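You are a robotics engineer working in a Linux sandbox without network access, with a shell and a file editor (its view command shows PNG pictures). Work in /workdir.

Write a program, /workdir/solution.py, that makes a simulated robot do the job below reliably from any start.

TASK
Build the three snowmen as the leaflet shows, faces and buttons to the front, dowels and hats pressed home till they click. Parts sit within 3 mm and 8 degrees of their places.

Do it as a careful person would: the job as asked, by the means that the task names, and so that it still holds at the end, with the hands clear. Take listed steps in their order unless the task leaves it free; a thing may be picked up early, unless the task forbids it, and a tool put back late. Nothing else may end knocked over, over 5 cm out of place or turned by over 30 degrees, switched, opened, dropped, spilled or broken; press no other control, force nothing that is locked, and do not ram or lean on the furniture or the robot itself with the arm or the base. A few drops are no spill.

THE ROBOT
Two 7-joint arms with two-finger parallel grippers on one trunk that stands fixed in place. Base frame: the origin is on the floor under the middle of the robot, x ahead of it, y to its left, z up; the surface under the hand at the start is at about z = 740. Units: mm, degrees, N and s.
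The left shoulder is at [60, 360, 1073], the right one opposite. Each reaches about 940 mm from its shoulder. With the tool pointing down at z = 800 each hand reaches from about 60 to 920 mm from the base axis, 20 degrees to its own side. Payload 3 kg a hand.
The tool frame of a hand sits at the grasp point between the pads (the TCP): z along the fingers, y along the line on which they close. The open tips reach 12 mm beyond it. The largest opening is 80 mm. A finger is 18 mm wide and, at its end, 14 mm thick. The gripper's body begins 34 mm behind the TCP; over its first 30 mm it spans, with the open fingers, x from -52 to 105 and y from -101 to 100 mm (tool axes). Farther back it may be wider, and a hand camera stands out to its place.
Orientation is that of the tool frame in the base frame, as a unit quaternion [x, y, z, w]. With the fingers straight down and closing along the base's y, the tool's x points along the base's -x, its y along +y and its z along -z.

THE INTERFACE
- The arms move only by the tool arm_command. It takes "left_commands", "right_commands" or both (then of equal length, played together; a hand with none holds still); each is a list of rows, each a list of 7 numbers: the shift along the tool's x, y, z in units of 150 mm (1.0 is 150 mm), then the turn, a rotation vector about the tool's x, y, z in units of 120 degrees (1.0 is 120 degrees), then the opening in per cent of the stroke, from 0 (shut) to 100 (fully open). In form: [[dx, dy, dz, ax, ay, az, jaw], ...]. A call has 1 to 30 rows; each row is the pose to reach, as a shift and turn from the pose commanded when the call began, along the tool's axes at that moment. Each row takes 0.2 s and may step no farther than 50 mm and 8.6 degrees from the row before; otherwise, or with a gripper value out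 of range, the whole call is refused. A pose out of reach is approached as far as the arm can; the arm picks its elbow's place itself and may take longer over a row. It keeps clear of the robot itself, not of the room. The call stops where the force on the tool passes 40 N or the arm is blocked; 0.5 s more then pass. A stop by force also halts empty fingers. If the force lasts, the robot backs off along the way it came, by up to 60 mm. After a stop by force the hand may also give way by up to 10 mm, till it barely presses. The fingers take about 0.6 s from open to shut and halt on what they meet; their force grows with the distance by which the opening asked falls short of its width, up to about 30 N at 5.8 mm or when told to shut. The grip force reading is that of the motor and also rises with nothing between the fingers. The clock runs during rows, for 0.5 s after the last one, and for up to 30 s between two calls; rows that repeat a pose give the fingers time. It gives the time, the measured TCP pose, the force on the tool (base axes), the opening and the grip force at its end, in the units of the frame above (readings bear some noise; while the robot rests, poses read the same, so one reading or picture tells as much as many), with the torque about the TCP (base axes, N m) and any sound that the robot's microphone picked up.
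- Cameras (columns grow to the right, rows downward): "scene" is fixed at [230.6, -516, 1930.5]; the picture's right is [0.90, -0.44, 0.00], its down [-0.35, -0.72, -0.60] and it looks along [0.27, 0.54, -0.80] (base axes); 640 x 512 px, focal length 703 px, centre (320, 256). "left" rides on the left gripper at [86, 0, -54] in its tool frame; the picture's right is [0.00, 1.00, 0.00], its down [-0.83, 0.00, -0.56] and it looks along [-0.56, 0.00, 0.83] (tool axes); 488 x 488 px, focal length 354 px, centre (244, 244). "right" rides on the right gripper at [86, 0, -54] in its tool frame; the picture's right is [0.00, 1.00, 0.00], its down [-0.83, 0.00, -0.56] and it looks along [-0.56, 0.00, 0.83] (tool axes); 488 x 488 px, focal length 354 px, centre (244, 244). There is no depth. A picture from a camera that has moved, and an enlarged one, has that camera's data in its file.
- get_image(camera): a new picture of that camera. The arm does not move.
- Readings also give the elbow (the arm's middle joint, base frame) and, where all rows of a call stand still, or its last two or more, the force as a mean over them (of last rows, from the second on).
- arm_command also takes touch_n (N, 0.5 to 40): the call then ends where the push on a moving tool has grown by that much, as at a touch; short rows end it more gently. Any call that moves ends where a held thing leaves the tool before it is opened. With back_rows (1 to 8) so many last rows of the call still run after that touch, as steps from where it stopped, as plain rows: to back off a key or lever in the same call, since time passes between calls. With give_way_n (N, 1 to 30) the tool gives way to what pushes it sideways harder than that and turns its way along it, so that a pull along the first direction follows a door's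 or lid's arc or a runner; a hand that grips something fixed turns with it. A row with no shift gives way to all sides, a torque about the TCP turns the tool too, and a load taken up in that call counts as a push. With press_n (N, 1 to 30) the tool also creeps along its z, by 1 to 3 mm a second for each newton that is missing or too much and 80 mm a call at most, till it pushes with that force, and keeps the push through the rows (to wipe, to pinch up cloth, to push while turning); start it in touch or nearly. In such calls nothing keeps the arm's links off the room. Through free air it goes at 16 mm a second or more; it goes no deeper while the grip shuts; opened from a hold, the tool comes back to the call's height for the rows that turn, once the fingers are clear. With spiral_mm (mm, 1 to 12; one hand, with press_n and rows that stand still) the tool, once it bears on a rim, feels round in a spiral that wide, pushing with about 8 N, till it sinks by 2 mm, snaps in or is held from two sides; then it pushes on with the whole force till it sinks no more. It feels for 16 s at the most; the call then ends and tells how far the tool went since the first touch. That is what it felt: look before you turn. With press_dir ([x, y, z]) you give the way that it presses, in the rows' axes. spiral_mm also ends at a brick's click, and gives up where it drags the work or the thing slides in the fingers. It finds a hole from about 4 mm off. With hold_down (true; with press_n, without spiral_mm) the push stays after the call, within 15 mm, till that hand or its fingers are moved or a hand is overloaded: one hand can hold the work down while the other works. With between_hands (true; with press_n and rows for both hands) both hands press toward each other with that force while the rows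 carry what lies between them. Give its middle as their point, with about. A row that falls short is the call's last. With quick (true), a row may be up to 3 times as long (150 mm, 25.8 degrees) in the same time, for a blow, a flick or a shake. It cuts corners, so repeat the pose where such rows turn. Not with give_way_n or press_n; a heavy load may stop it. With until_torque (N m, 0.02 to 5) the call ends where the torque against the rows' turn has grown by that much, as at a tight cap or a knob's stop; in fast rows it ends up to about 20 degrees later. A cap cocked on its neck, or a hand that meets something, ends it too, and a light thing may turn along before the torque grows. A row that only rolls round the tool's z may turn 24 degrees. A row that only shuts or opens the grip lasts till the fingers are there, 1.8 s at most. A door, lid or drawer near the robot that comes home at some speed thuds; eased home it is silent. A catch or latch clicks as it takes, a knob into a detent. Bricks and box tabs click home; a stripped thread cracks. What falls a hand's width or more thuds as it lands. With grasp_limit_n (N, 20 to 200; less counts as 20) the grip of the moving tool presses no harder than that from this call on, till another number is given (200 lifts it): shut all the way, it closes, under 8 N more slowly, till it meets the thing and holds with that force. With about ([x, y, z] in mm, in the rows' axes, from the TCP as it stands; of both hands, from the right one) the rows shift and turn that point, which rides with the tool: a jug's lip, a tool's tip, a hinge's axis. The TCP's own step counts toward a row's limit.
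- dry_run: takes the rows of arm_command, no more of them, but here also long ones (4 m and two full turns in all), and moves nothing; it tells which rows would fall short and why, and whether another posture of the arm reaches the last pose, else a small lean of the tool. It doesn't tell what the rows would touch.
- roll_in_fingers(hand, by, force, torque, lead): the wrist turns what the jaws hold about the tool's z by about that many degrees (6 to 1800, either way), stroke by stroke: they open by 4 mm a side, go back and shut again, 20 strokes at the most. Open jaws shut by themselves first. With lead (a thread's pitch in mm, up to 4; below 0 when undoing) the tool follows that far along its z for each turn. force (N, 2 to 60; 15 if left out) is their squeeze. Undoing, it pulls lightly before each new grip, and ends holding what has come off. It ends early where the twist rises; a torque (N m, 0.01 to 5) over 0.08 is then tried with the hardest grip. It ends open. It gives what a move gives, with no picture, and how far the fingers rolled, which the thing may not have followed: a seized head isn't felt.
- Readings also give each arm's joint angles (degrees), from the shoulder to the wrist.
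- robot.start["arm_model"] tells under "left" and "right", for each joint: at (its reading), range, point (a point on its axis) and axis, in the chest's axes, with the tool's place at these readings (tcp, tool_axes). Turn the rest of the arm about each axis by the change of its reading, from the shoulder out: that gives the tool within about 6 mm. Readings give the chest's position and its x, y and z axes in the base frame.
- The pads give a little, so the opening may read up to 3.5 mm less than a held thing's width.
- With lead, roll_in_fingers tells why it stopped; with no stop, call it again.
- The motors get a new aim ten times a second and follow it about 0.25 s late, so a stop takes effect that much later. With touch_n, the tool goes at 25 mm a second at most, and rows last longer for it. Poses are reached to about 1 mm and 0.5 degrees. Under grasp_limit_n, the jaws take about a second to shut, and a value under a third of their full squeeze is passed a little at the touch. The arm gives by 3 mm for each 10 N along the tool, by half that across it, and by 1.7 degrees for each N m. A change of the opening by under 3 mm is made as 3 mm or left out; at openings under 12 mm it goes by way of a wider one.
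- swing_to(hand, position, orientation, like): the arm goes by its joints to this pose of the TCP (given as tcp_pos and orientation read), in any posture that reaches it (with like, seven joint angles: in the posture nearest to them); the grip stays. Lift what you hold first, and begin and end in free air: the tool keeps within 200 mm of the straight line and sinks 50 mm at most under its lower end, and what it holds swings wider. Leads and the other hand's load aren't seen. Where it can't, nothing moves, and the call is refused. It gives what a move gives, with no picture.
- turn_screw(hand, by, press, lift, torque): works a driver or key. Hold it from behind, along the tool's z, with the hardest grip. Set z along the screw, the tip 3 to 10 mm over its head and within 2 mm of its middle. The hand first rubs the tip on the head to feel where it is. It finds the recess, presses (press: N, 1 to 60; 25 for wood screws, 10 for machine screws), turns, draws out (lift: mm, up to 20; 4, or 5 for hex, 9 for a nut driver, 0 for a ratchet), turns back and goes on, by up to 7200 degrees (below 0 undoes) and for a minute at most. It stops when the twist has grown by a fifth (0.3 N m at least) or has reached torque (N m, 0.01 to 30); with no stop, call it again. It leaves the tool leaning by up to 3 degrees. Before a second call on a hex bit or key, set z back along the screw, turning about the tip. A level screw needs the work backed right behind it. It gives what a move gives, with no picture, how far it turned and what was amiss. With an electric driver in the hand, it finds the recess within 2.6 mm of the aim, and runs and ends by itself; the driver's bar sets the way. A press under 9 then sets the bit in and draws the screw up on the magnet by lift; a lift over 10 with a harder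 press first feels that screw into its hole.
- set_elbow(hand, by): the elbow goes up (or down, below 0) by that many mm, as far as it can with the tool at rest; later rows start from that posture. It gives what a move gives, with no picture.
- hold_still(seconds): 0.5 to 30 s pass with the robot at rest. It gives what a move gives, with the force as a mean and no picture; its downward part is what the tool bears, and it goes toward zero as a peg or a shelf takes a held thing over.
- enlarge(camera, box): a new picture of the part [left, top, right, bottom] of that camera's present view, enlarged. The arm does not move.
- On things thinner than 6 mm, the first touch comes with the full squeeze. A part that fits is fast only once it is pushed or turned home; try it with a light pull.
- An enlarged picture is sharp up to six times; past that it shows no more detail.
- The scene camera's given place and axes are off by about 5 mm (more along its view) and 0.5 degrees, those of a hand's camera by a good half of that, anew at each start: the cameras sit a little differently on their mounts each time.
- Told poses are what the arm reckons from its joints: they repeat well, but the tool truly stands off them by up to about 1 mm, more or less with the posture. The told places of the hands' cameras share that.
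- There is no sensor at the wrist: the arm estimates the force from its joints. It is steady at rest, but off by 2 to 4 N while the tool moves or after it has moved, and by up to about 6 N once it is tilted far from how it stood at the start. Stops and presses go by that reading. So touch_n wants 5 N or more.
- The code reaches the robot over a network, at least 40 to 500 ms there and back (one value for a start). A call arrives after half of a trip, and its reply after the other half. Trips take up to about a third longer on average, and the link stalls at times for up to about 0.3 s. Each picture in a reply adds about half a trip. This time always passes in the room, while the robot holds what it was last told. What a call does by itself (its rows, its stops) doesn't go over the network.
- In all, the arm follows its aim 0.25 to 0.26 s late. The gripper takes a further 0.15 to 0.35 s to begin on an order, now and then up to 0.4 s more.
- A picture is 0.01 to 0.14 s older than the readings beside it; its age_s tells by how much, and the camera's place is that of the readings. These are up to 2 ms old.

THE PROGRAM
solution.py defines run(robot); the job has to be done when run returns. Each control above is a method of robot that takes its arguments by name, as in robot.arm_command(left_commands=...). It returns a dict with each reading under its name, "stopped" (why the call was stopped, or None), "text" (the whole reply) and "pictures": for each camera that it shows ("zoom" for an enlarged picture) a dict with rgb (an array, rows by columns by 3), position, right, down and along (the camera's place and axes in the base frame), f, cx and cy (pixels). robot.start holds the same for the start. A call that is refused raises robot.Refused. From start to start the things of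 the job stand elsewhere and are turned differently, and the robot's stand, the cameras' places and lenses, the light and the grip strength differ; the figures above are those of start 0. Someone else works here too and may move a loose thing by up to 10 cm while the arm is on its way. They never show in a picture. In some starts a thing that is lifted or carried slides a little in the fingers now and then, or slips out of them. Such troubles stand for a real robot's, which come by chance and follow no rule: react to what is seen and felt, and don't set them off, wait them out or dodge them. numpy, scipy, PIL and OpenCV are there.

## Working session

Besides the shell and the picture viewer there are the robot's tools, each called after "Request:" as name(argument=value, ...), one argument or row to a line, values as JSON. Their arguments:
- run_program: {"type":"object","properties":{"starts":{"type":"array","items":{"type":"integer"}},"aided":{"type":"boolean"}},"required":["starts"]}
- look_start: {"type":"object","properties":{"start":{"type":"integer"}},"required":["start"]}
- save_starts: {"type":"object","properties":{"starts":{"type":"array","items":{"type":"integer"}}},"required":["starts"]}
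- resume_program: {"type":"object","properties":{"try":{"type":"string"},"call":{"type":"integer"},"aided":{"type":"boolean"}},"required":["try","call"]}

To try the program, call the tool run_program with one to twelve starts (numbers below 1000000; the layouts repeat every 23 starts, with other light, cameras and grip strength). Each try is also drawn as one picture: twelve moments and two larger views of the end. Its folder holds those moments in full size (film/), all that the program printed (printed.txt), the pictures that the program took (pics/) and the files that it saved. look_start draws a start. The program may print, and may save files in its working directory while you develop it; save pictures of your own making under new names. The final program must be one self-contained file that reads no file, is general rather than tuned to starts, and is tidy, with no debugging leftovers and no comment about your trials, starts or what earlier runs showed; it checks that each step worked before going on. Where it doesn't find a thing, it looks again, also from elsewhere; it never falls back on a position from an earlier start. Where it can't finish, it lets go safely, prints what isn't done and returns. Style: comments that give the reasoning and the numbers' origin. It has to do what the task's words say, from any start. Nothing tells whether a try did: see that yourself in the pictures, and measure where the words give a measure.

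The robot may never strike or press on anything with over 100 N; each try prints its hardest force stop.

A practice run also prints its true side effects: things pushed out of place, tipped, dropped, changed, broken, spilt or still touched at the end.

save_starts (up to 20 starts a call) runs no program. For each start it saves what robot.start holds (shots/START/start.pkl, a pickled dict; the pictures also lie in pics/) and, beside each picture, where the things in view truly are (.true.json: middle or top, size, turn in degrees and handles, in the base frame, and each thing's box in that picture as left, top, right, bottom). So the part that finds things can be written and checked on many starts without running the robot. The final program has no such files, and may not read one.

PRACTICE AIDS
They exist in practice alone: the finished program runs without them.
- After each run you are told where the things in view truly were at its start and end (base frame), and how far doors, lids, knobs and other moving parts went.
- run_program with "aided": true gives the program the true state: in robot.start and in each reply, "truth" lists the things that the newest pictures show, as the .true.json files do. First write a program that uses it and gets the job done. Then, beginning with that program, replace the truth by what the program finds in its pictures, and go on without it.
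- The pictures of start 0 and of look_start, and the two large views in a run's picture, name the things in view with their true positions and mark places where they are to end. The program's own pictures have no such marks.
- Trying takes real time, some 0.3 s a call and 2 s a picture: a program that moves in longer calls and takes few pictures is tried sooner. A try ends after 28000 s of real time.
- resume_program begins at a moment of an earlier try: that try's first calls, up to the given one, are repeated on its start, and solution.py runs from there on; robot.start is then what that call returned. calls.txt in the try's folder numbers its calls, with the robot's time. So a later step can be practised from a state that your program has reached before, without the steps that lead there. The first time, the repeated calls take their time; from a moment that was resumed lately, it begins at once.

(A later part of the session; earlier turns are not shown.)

```bash
cd /workdir && wc -l src/* && cat mk.sh && cat src/00_head.py src/a_kin.py src/b_parts.py
```

```text
   24 src/00_head.py
   86 src/a_kin.py
  110 src/b_parts.py
  162 src/c_world.py
  219 src/d_vision.py
  333 src/e_find.py
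  254 src/f_arm.py
  224 src/g_plan.py
  459 src/h_job.py
 1871 total
#!/bin/bash
cd /workdir; if [ "$1" = dev ]; then cat src/*.py exp/dev.py $2 > solution.py; else cat src/*.py > solution.py; fi; python3 -m pyflakes solution.py 2>/dev/null; python3 -c "exec(open('solution.py').read())"; wc -l solution.py
"""Builds the three bead snowmen of the leaflet.

Order (the leaflet's): dowels, balls, bellies, scarves, heads, hats, each colour on its own socket.
Every part is found in the hand cameras' pictures, taken with a grasp that a collision model shows
to be free both where the part lies and where it goes, measured again in the fingers, set in place
and checked. A part that lies the wrong way for that is first set down better on a free spot.
Units: mm, degrees, N.
"""
from collections import namedtuple
from copy import copy
from itertools import product

import cv2
import numpy as np
from scipy.optimize import least_squares
from scipy.sparse.csgraph import dijkstra
from scipy.spatial.distance import cdist
from scipy.spatial.transform import Rotation

X, Y, Z = np.eye(3)


# ---------------------------------------------------------------- geometry

def unit(v):
    v = np.asarray(v, float)
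    return v / np.maximum(np.linalg.norm(v, axis=-1, keepdims=True), 1e-9)


def turn(axis, degrees):
    """Rotation matrices about an axis; takes one angle or many."""
    vector = np.asarray(degrees, float)[..., None] * unit(axis)
    matrices = Rotation.from_rotvec(vector.reshape(-1, 3), degrees=True).as_matrix()
    return matrices.reshape(vector.shape[:-1] + (3, 3))


def turn_between(a, b):
    """Rotation vector (degrees, base axes) that takes orientation a to orientation b."""
    relative = b @ np.swapaxes(a, -1, -2)
    vector = Rotation.from_matrix(relative.reshape(-1, 3, 3)).as_rotvec(degrees=True)
    return vector.reshape(relative.shape[:-2] + (3,))


def align(a, b):
    """The least rotations that take directions a to directions b."""
    axis = np.cross(a, b)
    return turn(axis + 1e-7 * np.cross(a, (0.6, 0.8, 0.01)), angle(a, b))


def angle(a, b):
    return np.degrees(np.arccos(np.clip(np.sum(unit(a) * unit(b), axis=-1), -1, 1)))


def grid(*values):
    """All combinations of the values, as one flat array for each."""
    return [array.ravel() for array in np.meshgrid(*values, indexing='ij')]


class Chain:
    """Kinematics of one arm, from the model that the robot tells. Works on many postures at once."""

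    def __init__(self, model, chest_position, chest_axes):
        chest = np.array(chest_axes, float).T
        self.at = np.array(model['at'], float)
        self.low, self.high = np.array(model['range'], float).T
        self.points = np.array(model['point']) @ chest.T + chest_position
        self.axes = unit(np.array(model['axis']) @ chest.T)
        self.tcp = chest @ model['tcp'] + chest_position
        self.tool_axes = Rotation.from_matrix(chest @ np.array(model['tool_axes']).T).as_matrix()
        self.cross = np.array([np.cross(np.eye(3), axis) for axis in self.axes])

    def links(self, q):
        """Rigid motion (rotations, shifts) of each link away from the model's own posture."""
        change = np.radians(np.atleast_2d(q) - self.at)[..., None, None]
        local = np.eye(3) + np.sin(change) * self.cross + (1 - np.cos(change)) * (self.cross @ self.cross)
        R, t = np.empty_like(local), np.empty(local.shape[:3])
        last_R, last_t = np.eye(3), np.zeros(3)
        for i, point in enumerate(self.points):
            R[:, i] = last_R @ local[:, i]
            t[:, i] = last_t + last_R @ point - R[:, i] @ point
            last_R, last_t = R[:, i], t[:, i]
        return R, t

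    def tool(self, q):
        R, t = self.links(q)
        return R[:, 6] @ self.tcp + t[:, 6], R[:, 6] @ self.tool_axes

    def solve(self, q, p, R, rounds=25, keep=0.0):
        """Damped least squares from postures q to tool poses (p, R), `keep` degrees inside the joint ranges.

        Returns the postures and what they miss the poses by (mm; a degree counts as 3.5 mm).
        """
        q = np.atleast_2d(q).astype(float)
        low, high = self.low + keep, self.high - keep
        for i in range(rounds + 1):
            LR, Lt = self.links(q)
            tcp = LR[:, 6] @ self.tcp + Lt[:, 6]
            error = np.hstack([p - tcp, 200 * np.radians(turn_between(LR[:, 6] @ self.tool_axes, R))])
            miss = np.linalg.norm(error, axis=1)
            if i == rounds or miss.max() < 0.05:
                return q, miss
            axes = np.einsum('nijk,ik->nij', LR, self.axes)
            arms = tcp[:, None] - np.einsum('nijk,ik->nij', LR, self.points) - Lt
            J = np.concatenate([np.cross(axes, arms), 200 * axes], axis=2)
            for _ in range(2):
                system = np.swapaxes(J, 1, 2) @ J + 30 * np.eye(6)
                step = np.degrees(J @ np.linalg.solve(system, error[..., None]))[..., 0]
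                J = J * ~((q <= low) & (step < 0) | (q >= high) & (step > 0))[..., None]
            step /= np.maximum(1, np.abs(step).max(axis=1, keepdims=True) / 25)
            q = np.clip(q + step, low, high)


# ---------------------------------------------------------------- the kit

COLOURS = ('red', 'green', 'blue')
BEADS = ('ball', 'belly', 'head')
STEPS = ('dowel', 'ball', 'belly', 'scarf', 'head', 'hat')

# Sizes of the kit's parts, measured in enlarged pictures.
SOCKET_ALONG = {'red': 86.5, 'green': -3.5, 'blue': -86.5}     # from the middle of the base, to its left
SOCKET_RING, SOCKET_DEPTH = 12.0, 15.0                         # radius of the painted ring; depth of the hole
DOWEL_LENGTH = {'red': 155.0, 'green': 137.0, 'blue': 120.0}
DOWEL_RADIUS, DOWEL_PAINT = 4.0, 32.0
BEAD_DIAMETER = {'red': (55, 45, 36), 'green': (47, 38, 31), 'blue': (39, 32, 27)}
BEAD_FLAT, BEAD_MOUTH = 0.89, 6.15                             # height over diameter; radius of the countersink
SCARF_RADIUS, SCARF_HEIGHT = {'red': 18.0, 'green': 15.8, 'blue': 14.0}, 8.0
HAT_SIZE = {'red': (19.3, 12.0, 26.0), 'green': (17.6, 10.9, 23.5), 'blue': (15.9, 9.7, 21.0)}  # brim, crown, height
HAT_BRIM = 3.0


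def circle(radius, count):
    return radius * direction(np.arange(count) * 360 / count, 0)


def direction(azimuth, elevation):
    a, e = np.radians(azimuth), np.radians(elevation)
    return np.stack(np.broadcast_arrays(np.cos(e) * np.cos(a), np.cos(e) * np.sin(a), np.sin(e)), axis=-1)


class Piece:
    """A convex solid of revolution of one material, from its profile of (height, radius) pairs."""

    def __init__(self, material, profile):
        self.material = material
        self.span = profile[0][0], profile[-1][0]
        self.points = np.vstack([circle(r, 40) + h * Z for h, r in profile])


def disc(material, radius):
    return [Piece(material, [(0, radius), (0.01, radius)])]


class Shape:
    """One part of the kit. Its frame has z up along the hole and, for beads, x out of the face.

    pieces: what it looks like; balls: spheres (x, y, z, radius) that stand for it in collision tests;
    low, high: its ends along z; grips: (height, width) where the fingers can close on it;
    rests: the tilts at which it lies still on a table; marks: (material, place) of a bead's spots.
    """

    def __init__(self, kind, colour):
        self.kind, self.colour, self.name = kind, colour, f'{colour} {kind}'
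        self.is_bead, self.clicks, self.is_soft = kind in BEADS, kind in ('dowel', 'hat'), kind == 'scarf'
        {'dowel': self.dowel, 'scarf': self.scarf, 'hat': self.hat}.get(kind, self.bead)()
        self.points = np.vstack([piece.points for piece in self.pieces])
        self.low, self.high = self.points[:, 2].min(), self.points[:, 2].max()
        self.balls = np.array(self.balls, float)
        self.radius = self.points[:, 0].max()

    def stand(self, R):
        """Height of the origin over the surface that the part lies on, when turned so."""
        return -(R[..., 2, :] @ self.points.T).min(axis=-1)

    def dowel(self):
        """The origin is the middle of the painted tip."""
        r, top = DOWEL_RADIUS, DOWEL_PAINT / 2
        foot = top - DOWEL_LENGTH[self.colour]
        self.pieces = [Piece(None, [(foot, r - 1.2), (foot + 1.5, r), (-top, r)]),
                       Piece(self.colour, [(-top, r), (top - 2.5, r), (top, r - 1.8)])]
        self.balls = [(0, 0, h, r + 0.3) for h in np.linspace(foot + r + 0.3, top - r, 26)]
        self.grips, self.rests = [(0, 2 * r), (-20, 2 * r)], [90]

    def scarf(self):
        r, h = SCARF_RADIUS[self.colour], SCARF_HEIGHT / 2
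        self.pieces = [Piece(self.colour, [(-h, r - 1.8), (1.8 - h, r), (h - 1.8, r), (h, r - 1.8)])]
        self.balls = [(*point, h) for point in circle(r - h, 12)]
        self.grips, self.rests = [(0, 2 * r)], [0]

    def hat(self):
        """The origin is the middle of the crown's black upper part."""
        brim, crown, height = HAT_SIZE[self.colour]
        band = HAT_BRIM + 0.35 * (height - HAT_BRIM)
        low = -(band + height) / 2
        self.pieces = [Piece('black', [(low, brim), (low + HAT_BRIM, brim)]),
                       Piece(self.colour, [(low + HAT_BRIM, crown), (low + band, crown)]),
                       Piece('black', [(low + band, crown - 0.3), (low + height - 0.8, crown + 0.2),
                                       (low + height, crown - 0.6)])]
        self.balls = [(0, 0, low + height / 2, min(crown, height / 2))]
        self.balls += [(*point + (low + 1.5) * Z, 1.5) for point in circle(brim - 1.5, 28)]
        self.balls += [(*point + (low + height - 4) * Z, 4) for point in circle(crown - 3.7, 8)]
        self.grips = [(0, 2 * crown), (low + HAT_BRIM / 2, 2 * brim)]
        self.rests = [0, 90 + np.degrees(np.arctan2(brim - crown, height - HAT_BRIM)), 180]

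    def bead(self):
        """A sphere about the origin, cut flat at both ends. Its side is faceted, so it also rests aslant."""
        r = BEAD_DIAMETER[self.colour][BEADS.index(self.kind)] / 2
        angles = np.linspace(-1, 1, 17) * np.arcsin(BEAD_FLAT)
        self.pieces = [Piece('white', list(zip(r * np.sin(angles), r * np.cos(angles))))]
        self.balls = [(0, 0, 0, r)]
        self.grips, self.rests = [(0, 2 * r)], [0, 42, 67, 90, 113, 138, 180]
        spots = {'ball': [(0, 9)], 'belly': [(0, 36), (0, 9), (0, -17)], 'head': [(-45, -2), (45, -2)]}[self.kind]
        self.marks = [(self.colour, (r + 1.2) * direction(*spot)) for spot in spots]
        if self.kind == 'head':
            self.marks += [('black', (r + 1) * direction(side, 19.3)) for side in (-22, 22)]
            self.marks += [('orange', (r + 4.2) * direction(0, -2))]
            self.balls += [(r + 2, 0, 0, 3), (r + 6, 0, 0, 2), (r + 10, 0, 0, 1.5)]


SHAPES = {(kind, colour): Shape(kind, colour) for kind in STEPS for colour in COLOURS}
BEAD_SHAPES = [shape for shape in SHAPES.values() if shape.is_bead]
```

```bash
cd /workdir && cat src/c_world.py src/d_vision.py
```

```text
# ---------------------------------------------------------------- the bench, and what may collide

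class Box:
    """A box from its x, y and z ranges, turned by `lean` degrees about y through its middle."""

    def __init__(self, x, y, z, lean=0.0):
        ranges = np.array([x, y, z], float)
        self.middle, self.half, self.axes = ranges.mean(axis=1), np.abs(np.diff(ranges)[:, 0]) / 2, turn(Y, lean)

    def distance(self, points):
        """Distance of points from the box; below zero inside it."""
        beyond = np.abs((points - self.middle) @ self.axes) - self.half
        outside = np.maximum(beyond, 0)
        return np.sqrt(np.einsum('...i,...i', outside, outside)) + np.minimum(beyond.max(axis=-1), 0)

    def entry(self, origin, rays, grown=0.0):
        """How far along each ray from the origin the box begins; inf where the ray passes it."""
        start, rays = (origin - self.middle) @ self.axes, rays @ self.axes + 1e-9
        a, b = (-self.half - grown - start) / rays, (self.half + grown - start) / rays
        near, far = np.minimum(a, b).max(axis=-1), np.maximum(a, b).min(axis=-1)
        return np.where((near < far) & (near > 0), near, np.inf)

    def grid(self, spacing=np.inf):
        """Its corners, and points along its edges."""
        ticks = [np.linspace(-1, 1, 2 + int(2 * half / spacing)) for half in self.half]
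        points = np.stack(np.meshgrid(*ticks), axis=-1).reshape(-1, 3)
        return self.middle + (points[(np.abs(points) == 1).sum(axis=1) >= 2] * self.half) @ self.axes.T


# The fixed furniture, measured in pictures from the middle of the snowmen's base (x back, y left).
TABLE_TOP, BASE_TOP = 740.0, 770.0
SURFACES = [Box((-1000, 1000), (-1500, 1500), (0, TABLE_TOP)),
            Box((-113, 210), (-440, 440), (0, 749)),                          # work board
            Box((-40, 40), (-130, 130), (0, BASE_TOP)),
            *(Box((137, 153), (y - 8, y + 8), (0, 756)) for y in (-70, 0, 70))]  # the scarves' stands
RACK_TOP, RACK_FLOOR, RACK_HOLES = 772.0, 753.0, (-379.5, -319.5, -259.5)
RACK = Box((127, 163), (-407, -231), (0, RACK_TOP))
OBSTACLES = [RACK,
             Box((-52, 52), (-145, 145), (0, 761)),                           # stops round the base
             Box((-1000, 1000), (536, 900), (0, 2500)),                       # left wall
             Box((445, 900), (-1500, 1500), (0, 2500)),                       # back wall
             Box((303, 363), (-252, 135), (712, 1012), lean=28.7),            # leaflet
             Box((265, 500), (-1500, 300), (1020, 1115)),                     # chalk shelf
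             Box((-700, 60), (425, 600), (1255, 1350)),                       # coat pegs
             Box((225, 430), (265, 465), (0, 775)),                           # crumpled cloth
             Box((235, 400), (325, 410), (0, 805)),
             Box((262, 400), (305, 430), (0, 848)),
             Box((-20, 430), (-900, -455), (0, 790))]                         # towel
TABLE_RANGE = np.array([(-375, 430), (-620, 520)])

# The hand in its tool frame: the spans that the robot tells, refined from pictures.
HAND = [Box((-20.5, 20.5), (-101, 101), (-56, -34)), Box((-26, 26), (-101, 101), (-80, -56)),
        Box((-32, 32), (-104, 101), (-107, -80)), Box((-45, 45), (-45, 45), (-160, -107)),
        Box((-32, 32), (-104, 84), (-145, -107)), Box((-52, -20), (-16, 16), (-80, -44)),
        Box((81, 105), (-13, 13), (-76, -52), lean=-34),                      # camera
        Box((28, 84), (-5, 5), (-86.5, -76.5), lean=-22)]                     # its stalk
HAND_POINTS = np.vstack([box.grid(30) for box in HAND])
CAMERA_PLACE, CAMERA_LEAN = np.array([86.0, 0, -54]), 34.2
WIDEST = 80.0


def fingers(gap):
    """The two fingertips and the two finger bodies at that opening."""
    return [Box(x, side * (gap / 2 + np.array(y)), z) for side in (-1, 1)
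            for x, y, z in [((-9, 9), (0, 14), (-6, 12)), ((-10.5, 10.5), (3, 26), (-34, -6))]]


def hand_axes(azimuth, pitch, roll=0.0):
    """Tool axes with the camera's side toward `azimuth` and the fingers leaning that way by `pitch`."""
    return turn(Z, azimuth) @ turn(X, roll) @ turn(-Y, pitch) @ np.diag([1.0, -1, -1])


def carried(balls, p, R):
    """Spheres (x, y, z, radius) given in a frame, at one or many poses of that frame."""
    centres = np.asarray(p)[..., None, :] + balls[:, :3] @ np.swapaxes(R, -1, -2)
    return np.concatenate([centres, np.broadcast_to(balls[:, 3:], centres.shape[:-1] + (1,))], axis=-1)


def between(balls, others):
    """Least distance of each set of spheres (n, m, 4) from the other spheres."""
    flat = balls.reshape(-1, 4)
    apart = cdist(flat[:, :3], others[:, :3]) - flat[:, 3:] - others[:, 3]
    return apart.reshape(len(balls), -1).min(axis=1, initial=FAR)


FAR = 60.0      # clearances beyond this are of no interest


class Thing:
    """A part on the bench. Till a bead's spots are seen, its shape is a guess by size and its turn is open."""

    def __init__(self, shape, p, R):
        self.shape, self.p, self.R = shape, p, R
        self.named = self.oriented = not shape.is_bead
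        self.built = False
        self.pixel = np.inf         # pixel size (mm) of the finest picture that has placed it
        self.hint = None            # the way its face seemed to look in a distant picture
        self.examined = False       # whether it has been looked at closely where it now lies
        self.moves = 0              # how often it has been set down anew

    def balls(self):
        return carried(self.shape.balls if self.oriented else self.shape.balls[:1], self.p, self.R)


class Bench:
    """Where the base and the parts are."""

    def __init__(self):
        self.origin, self.axes = np.zeros(3), np.eye(3)
        self.things = []

    def local(self, points):
        return (points - self.origin) @ self.axes

    def point(self, x, y, z):
        return self.origin + self.axes @ np.array([x, y, z], float)

    def socket(self, colour):
        return self.point(0, SOCKET_ALONG[colour], BASE_TOP)

    def ground(self, points):
        """Height of the surface under the points."""
        xy = self.local(points)[..., :2]
        return np.max([(box.middle[2] + box.half[2]) * (np.abs(xy - box.middle[:2]) < box.half[:2]).all(axis=-1)
                       for box in SURFACES], axis=0)

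    def on_table(self, points):
        xy = self.local(points)[..., :2]
        return ((xy > TABLE_RANGE[:, 0]) & (xy < TABLE_RANGE[:, 1])).all(axis=-1)

    def seat(self, shape):
        """The pose that the leaflet gives a part; a bead's face looks to the base's front."""
        below = [SHAPES[kind, shape.colour] for kind in STEPS[1:STEPS.index(shape.kind)]]
        foot = -SOCKET_DEPTH if shape.kind == 'dowel' else sum(part.high - part.low for part in below)
        return self.socket(shape.colour) + (foot - shape.low) * Z, self.axes @ turn(Z, 180)

    def balls(self, skip=()):
        return np.vstack([np.zeros((0, 4))] + [thing.balls() for thing in self.things if thing not in skip])

    def room(self, balls, boxes=SURFACES + OBSTACLES):
        """Least distance of each set of spheres (n, m, 4) from the furniture."""
        centres, radii = self.local(balls[..., :3]), balls[..., 3]
        middles = centres.mean(axis=1)
        extent = (np.linalg.norm(centres - middles[:, None], axis=2) + radii).max(axis=1)
        least = np.full(len(balls), FAR)
        for box in boxes:
            near = box.distance(middles) - extent < least
            least[near] = np.minimum(least[near], (box.distance(centres[near]) - radii[near]).min(axis=1))
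        return least

    def hand_room(self, p, R, gap, skip=()):
        """Least distance of the hand, at each pose, from the furniture and the parts."""
        boxes = HAND + fingers(gap)
        points = np.vstack([HAND_POINTS] + [box.grid(10) for box in boxes[len(HAND):]])
        least = self.room(carried(np.column_stack([points, np.zeros(len(points))]), p, R))
        balls = self.balls(skip)
        pose, ball = np.nonzero(cdist(p - 55 * R[:, :, 2], balls[:, :3]) - balls[:, 3] < 140 + least[:, None])
        local = np.einsum('ni,nij->nj', balls[ball, :3] - p[pose], R[pose])
        np.minimum.at(least, pose, np.min([box.distance(local) for box in boxes], axis=0) - balls[ball, 3])
        return least


# ---------------------------------------------------------------- pictures

# Tones as (log red/green, log blue/green), which shade changes little; lit and shaded samples of each.
TONES = {
    'white': [(0.04, -0.06), (0.09, -0.16), (-0.07, -0.06)],
    'wood': [(0.18, -0.36), (0.25, -0.50), (0.33, -0.66), (0.37, -0.43), (0.47, -0.55), (0.30, -0.30)],
    'mat': [(-0.41, -0.22), (-0.48, -0.02), (-0.27, -0.16)],
    'red': [(0.55, -0.04), (0.75, -0.05), (0.95, -0.15), (0.72, -0.22)],
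    'green': [(-0.28, -0.43), (-0.22, -0.65), (-0.40, -0.55), (-0.17, -0.36)],
    'blue': [(-0.30, 0.35), (-0.16, 0.20), (-0.45, 0.50)],
    'orange': [(0.60, -0.72), (0.75, -0.70), (0.72, -0.95)],
}


def sample(image, uv):
    """The image's values at pixel positions (..., 2), interpolated."""
    flat = np.ascontiguousarray(uv.reshape(-1, uv.shape[-2], 2), np.float32)
    values = cv2.remap(image, flat, None, cv2.INTER_LINEAR, borderMode=cv2.BORDER_REPLICATE)
    return values.reshape(uv.shape[:-1] + image.shape[2:])


class View:
    """A picture, its camera, and what each pixel seems to be made of."""

    def __init__(self, picture, mount=np.zeros(6), white=np.full(3, 200.0)):
        self.f = picture['f']
        self.centre = np.array([picture['cx'], picture['cy']]) - 0.5
        self.told = np.array(picture['position']), Rotation.from_matrix(
            np.column_stack([picture['right'], picture['down'], picture['along']])).as_matrix()
        self.remount(mount)
        self.rgb = cv2.GaussianBlur(picture['rgb'].astype(np.float32), (0, 0), 0.9) * np.float32(200 / white)
        self.size = np.array(self.rgb.shape[1::-1])
        self.robot = np.zeros(self.rgb.shape[:2], np.uint8)      # pixels that the robot hides
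        self.hide(np.zeros((0, 4)))
        log = np.log(self.rgb + 2)
        a, b = log[..., 0] - log[..., 1], log[..., 2] - log[..., 1]
        apart = {name: np.min([(a - ta) ** 2 + (b - tb) ** 2 for ta, tb in tones], axis=0)
                 for name, tones in TONES.items()}
        nearest = np.min(list(apart.values()), axis=0)
        like = {name: np.exp((nearest - d) / 0.02) for name, d in apart.items()}
        total = sum(like.values())
        self.share = {name: value / total for name, value in like.items()}
        # Black parts read 25 to 60 where the white fingers read 200; shaded beads and wood are brighter.
        self.light = log.max(axis=2)
        dark = 1 / (1 + np.exp((self.light - np.log(62)) / 0.13))
        self.share['black'] = dark * (1 - sum(self.share[name] for name in COLOURS))
        self.share['white'] *= 1 - dark

    def remount(self, mount):
        """Applies the mount's error: a shift (mm) and a turn (degrees) in the camera's own axes."""
        position, axes = self.told
        self.eye = position + axes @ mount[:3]
        self.axes = axes @ Rotation.from_rotvec(mount[3:], degrees=True).as_matrix()

    def project(self, points):
        local = (points - self.eye) @ self.axes
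        return self.centre + self.f * local[..., :2] / np.maximum(local[..., 2:], 1)

    def ray(self, uv):
        uv = (np.asarray(uv, float) - self.centre) / self.f
        return unit(np.concatenate([uv, np.ones_like(uv[..., :1])], axis=-1) @ self.axes.T)

    def at_height(self, uv, z):
        ray = self.ray(uv)
        return self.eye + ray * (z - self.eye[2]) / np.minimum(ray[..., 2:], -1e-3)

    def pixel(self, point):
        """Size of a pixel (mm) at that point."""
        return (point - self.eye) @ self.axes[:, 2] / self.f

    def discs(self, image, balls, values):
        """Fills the outlines of spheres, the nearer ones last."""
        local = (balls[:, :3] - self.eye) @ self.axes
        distance = np.linalg.norm(local, axis=1)
        for i in np.argsort(-distance):
            if local[i, 2] > max(balls[i, 3], 0.3 * distance[i]):
                radius = self.f * balls[i, 3] * distance[i] / local[i, 2] ** 2
                middle = np.rint(self.project(balls[i, :3])).astype(int).tolist()
                cv2.circle(image, middle, int(radius + 1), float(values[i]), -1)

    def hide(self, balls):
        """From now on, what lies behind these spheres counts as hidden."""
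        self.front = np.full(self.robot.shape, np.inf, np.float32)
        self.discs(self.front, balls, np.linalg.norm(balls[:, :3] - self.eye, axis=1) - 0.7 * balls[:, 3])
        self.front[self.robot > 0] = 0

    def shows(self, points):
        """Which points fall in the picture and aren't hidden."""
        uv = np.rint(self.project(points)).astype(int)
        inside = ((uv >= 1) & (uv < self.size - 1)).all(axis=-1)
        uv = np.clip(uv, 0, self.size - 1)
        return inside & (self.front[uv[..., 1], uv[..., 0]] > np.linalg.norm(points - self.eye, axis=-1))

    def blobs(self, material, within=True):
        """The patches of a material, each as an array of its pixels' positions."""
        count, labels, stats, _ = cv2.connectedComponentsWithStats(
            ((self.share[material] > 0.5) & (self.robot == 0) & within).astype(np.uint8))
        return [np.argwhere(labels[top:top + rows, left:left + columns] == label)[:, ::-1] + (left, top)
                for label, (left, top, columns, rows, area) in enumerate(stats) if label and area >= 6]

    def paint(self, image, points, value):
        """Fills the convex outline of the points; returns the indices of its corners."""
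        uv = np.clip(self.project(points), -5000, 5000).astype(np.float32)
        corners = cv2.convexHull(uv, returnPoints=False)[:, 0]
        cv2.fillConvexPoly(image, np.rint(uv[corners] * 8).astype(np.int32), value, shift=3)
        return corners

    def draw(self, pieces, p, R):
        """The pieces from far to near, a picture of their numbers (from 1), and their outlines in space."""
        eye = R[:, 2] @ (self.eye - p)
        pieces = sorted(pieces, key=lambda piece: -abs(eye - np.clip(eye, *piece.span)))
        labels, loops = np.zeros_like(self.robot), []
        for label, piece in enumerate(pieces, 1):
            points = p + piece.points @ R.T
            corners = self.paint(labels, points, label)
            loops.append(points[np.append(corners, corners[0])])
        return pieces, labels, loops

    def match(self, pieces, p, R):
        """How much of the part is in sight, and how much of that has the part's colours (0 to 1 each)."""
        pieces, labels, _ = self.draw(pieces, p, R)
        shown, shares = [], []
        for label, piece in enumerate(pieces, 1):
            if piece.material:
                points = p + piece.points @ R.T
                shown.append(self.shows(points).mean())
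                share = self.share[piece.material][
                    (labels == label) & (self.front > np.linalg.norm(points.mean(axis=0) - self.eye))]
                # The root of the area gives a small piece, such as a hat's band, its say.
                shares.append((share.sum() / max(len(share), 1), np.sqrt(len(share)) + 1e-6))
        return np.mean(shown), np.average([share for share, _ in shares], weights=[size for _, size in shares])

    def outline(self, pieces, p, R, count=64):
        """Per piece: its material, points on its visible outline, and their outward normals across the view."""
        pieces, labels, loops = self.draw(pieces, p, R)
        materials = np.array(['nothing'] + [str(piece.material) for piece in pieces])
        step = max(0.6, 1.5 * self.pixel(p))
        for label, (piece, loop) in enumerate(zip(pieces, loops), 1):
            run = np.append(0, np.cumsum(np.linalg.norm(np.diff(self.project(loop), axis=0), axis=1)))
            at = (np.arange(count)[:, None] + [0.5, 0.3, 0.7]) * run[-1] / count
            points, before, after = np.stack([np.interp(at.T, run, column) for column in loop.T], axis=-1)
            normals = unit(np.cross(after - before, points - self.eye))
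            normals *= np.sign(np.sum(normals * (points - loop.mean(axis=0))))
            sides = points + np.array([-step, step])[:, None, None] * normals
            uv = np.clip(np.rint(self.project(sides)).astype(int), 0, self.size - 1)
            inner, outer = labels[uv[..., 1], uv[..., 0]]
            keep = self.shows(sides).all(axis=0) & (inner == label) & (materials[outer] != materials[label])
            if keep.any():
                yield piece.material, points[keep], normals[keep]

    def edges(self, material, points, normals, reach):
        """How far along each normal the picture's edge lies, and how clear it is (0 to 1).

        An edge counts where the material ends; bare wood on wood has only its step in brightness.
        """
        pixel = self.pixel(points.mean(axis=0))
        reach = max(reach, 2.5 * pixel)
        step = max(0.7 * pixel, reach / 16)
        n = int(np.ceil(reach / step))
        offsets = np.arange(-n - 3, n + 4) * step
        uv = self.project(points[:, None] + offsets[:, None] * normals[:, None])
        rgb = sample(self.rgb, uv)
        slope = np.linalg.norm(rgb[:, 2:] - rgb[:, :-2], axis=2)
        if material is None:
            wide = np.linalg.norm(rgb[:, 5:-1] - rgb[:, 1:-5], axis=2) / (rgb[:, 3:-3].mean(axis=2) + 20)
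            clear = np.clip(wide / 0.2, 0, 1)
        else:
            share = sample(self.share[material], uv)
            clear = np.clip((share[:, :-6] - share[:, 6:]) / 0.5, 0, 1)
        score = clear * np.sqrt(slope[:, 2:-2]) * np.exp(-0.7 * (offsets[3:-3] / reach) ** 2)
        best, rows = score.argmax(axis=1), np.arange(len(points))
        near = slope[rows[:, None], best[:, None] + np.arange(5)]
        near = (near - near.min(axis=1, keepdims=True)) ** 2 + 1e-6
        return offsets[best + 3] + step * (near @ np.arange(-2, 3)) / near.sum(axis=1), clear[rows, best]


Fit = namedtuple('Fit', 'p R support swell')


def fit(pieces, p, R, views, reach=4.0, slack=(50, 50, 50), slack_axes=np.eye(3), tilt_slack=0.01,
        pivot=0.0, swell_slack=0.2):
    """Moves a part from pose (p, R) till its outline lies on the pictures' edges.

    The slacks tell how far the start is to be trusted: the place of the point `pivot` mm up its axis
    (mm along slack_axes), its tilt (degrees) and its size (mm). Returns the pose, the share of the
    outline that the pictures bear out, and by how much the outline is wider than the part's.
    """
    anchor, axis0, swell, support = p + pivot * R[:, 2], R[:, 2], 0.0, 0.0
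    for reach in reach * np.array([1, 0.7, 0.45, 0.3, 0.2]):
        rows, wanted, weights, good = [], [], [], []
        for view in views:
            tolerance = max(0.4, view.pixel(p))
            for material, points, normals in view.outline(pieces, p, R):
                offsets, clear = view.edges(material, points + swell * normals, normals, max(reach, 1.0))
                rows.append(np.column_stack([normals, np.radians(np.cross(points - p, normals)), 1 + 0 * clear]))
                wanted.append(offsets)
                weights.append(clear ** 2 * (0.4 / tolerance) ** 2)
                good.append(clear * (np.abs(offsets) < 1.5 * tolerance))
        if sum(map(len, rows)) < 12:
            return Fit(p, R, 0.0, 0.0)
        rows, wanted, weights = np.vstack(rows), np.concatenate(wanted), np.concatenate(weights)
        support = np.concatenate(good).mean()
        # The trust in the start, as further equations in the shift, the turn and the swell.
        prior = np.zeros((8, 7))
        prior[:3, :6] = slack_axes.T @ np.hstack([np.eye(3), np.radians(np.cross(np.eye(3), pivot * R[:, 2]).T)])
        prior[3:7, 3:], prior[7, 3:6] = np.eye(4), R[:, 2]
        pull = np.r_[(anchor - p - pivot * R[:, 2]) @ slack_axes, np.degrees(np.cross(R[:, 2], axis0)), -swell, 0]
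        trust = 1 / np.r_[slack, [tilt_slack] * 3, swell_slack, 0.1]
        prior, pull, change = prior * trust[:, None], pull * trust, np.zeros(7)
        for scale in np.maximum(np.array([1, 0.5, 0.25, 0.25]) * reach, 0.7):
            # Errors along an outline are alike, so a point counts as one of 0.7 mm, not of 0.1 mm.
            w = weights / (1 + ((wanted - rows @ change) / scale) ** 2) ** 2 / 0.7 ** 2
            change = np.linalg.solve(rows.T @ (w[:, None] * rows) + prior.T @ prior,
                                     rows.T @ (w * wanted) + prior.T @ pull)
        p, swell = p + change[:3], swell + change[6]
        R = Rotation.from_rotvec(change[3:6], degrees=True).as_matrix() @ R
    return Fit(p, R, support, swell)
```

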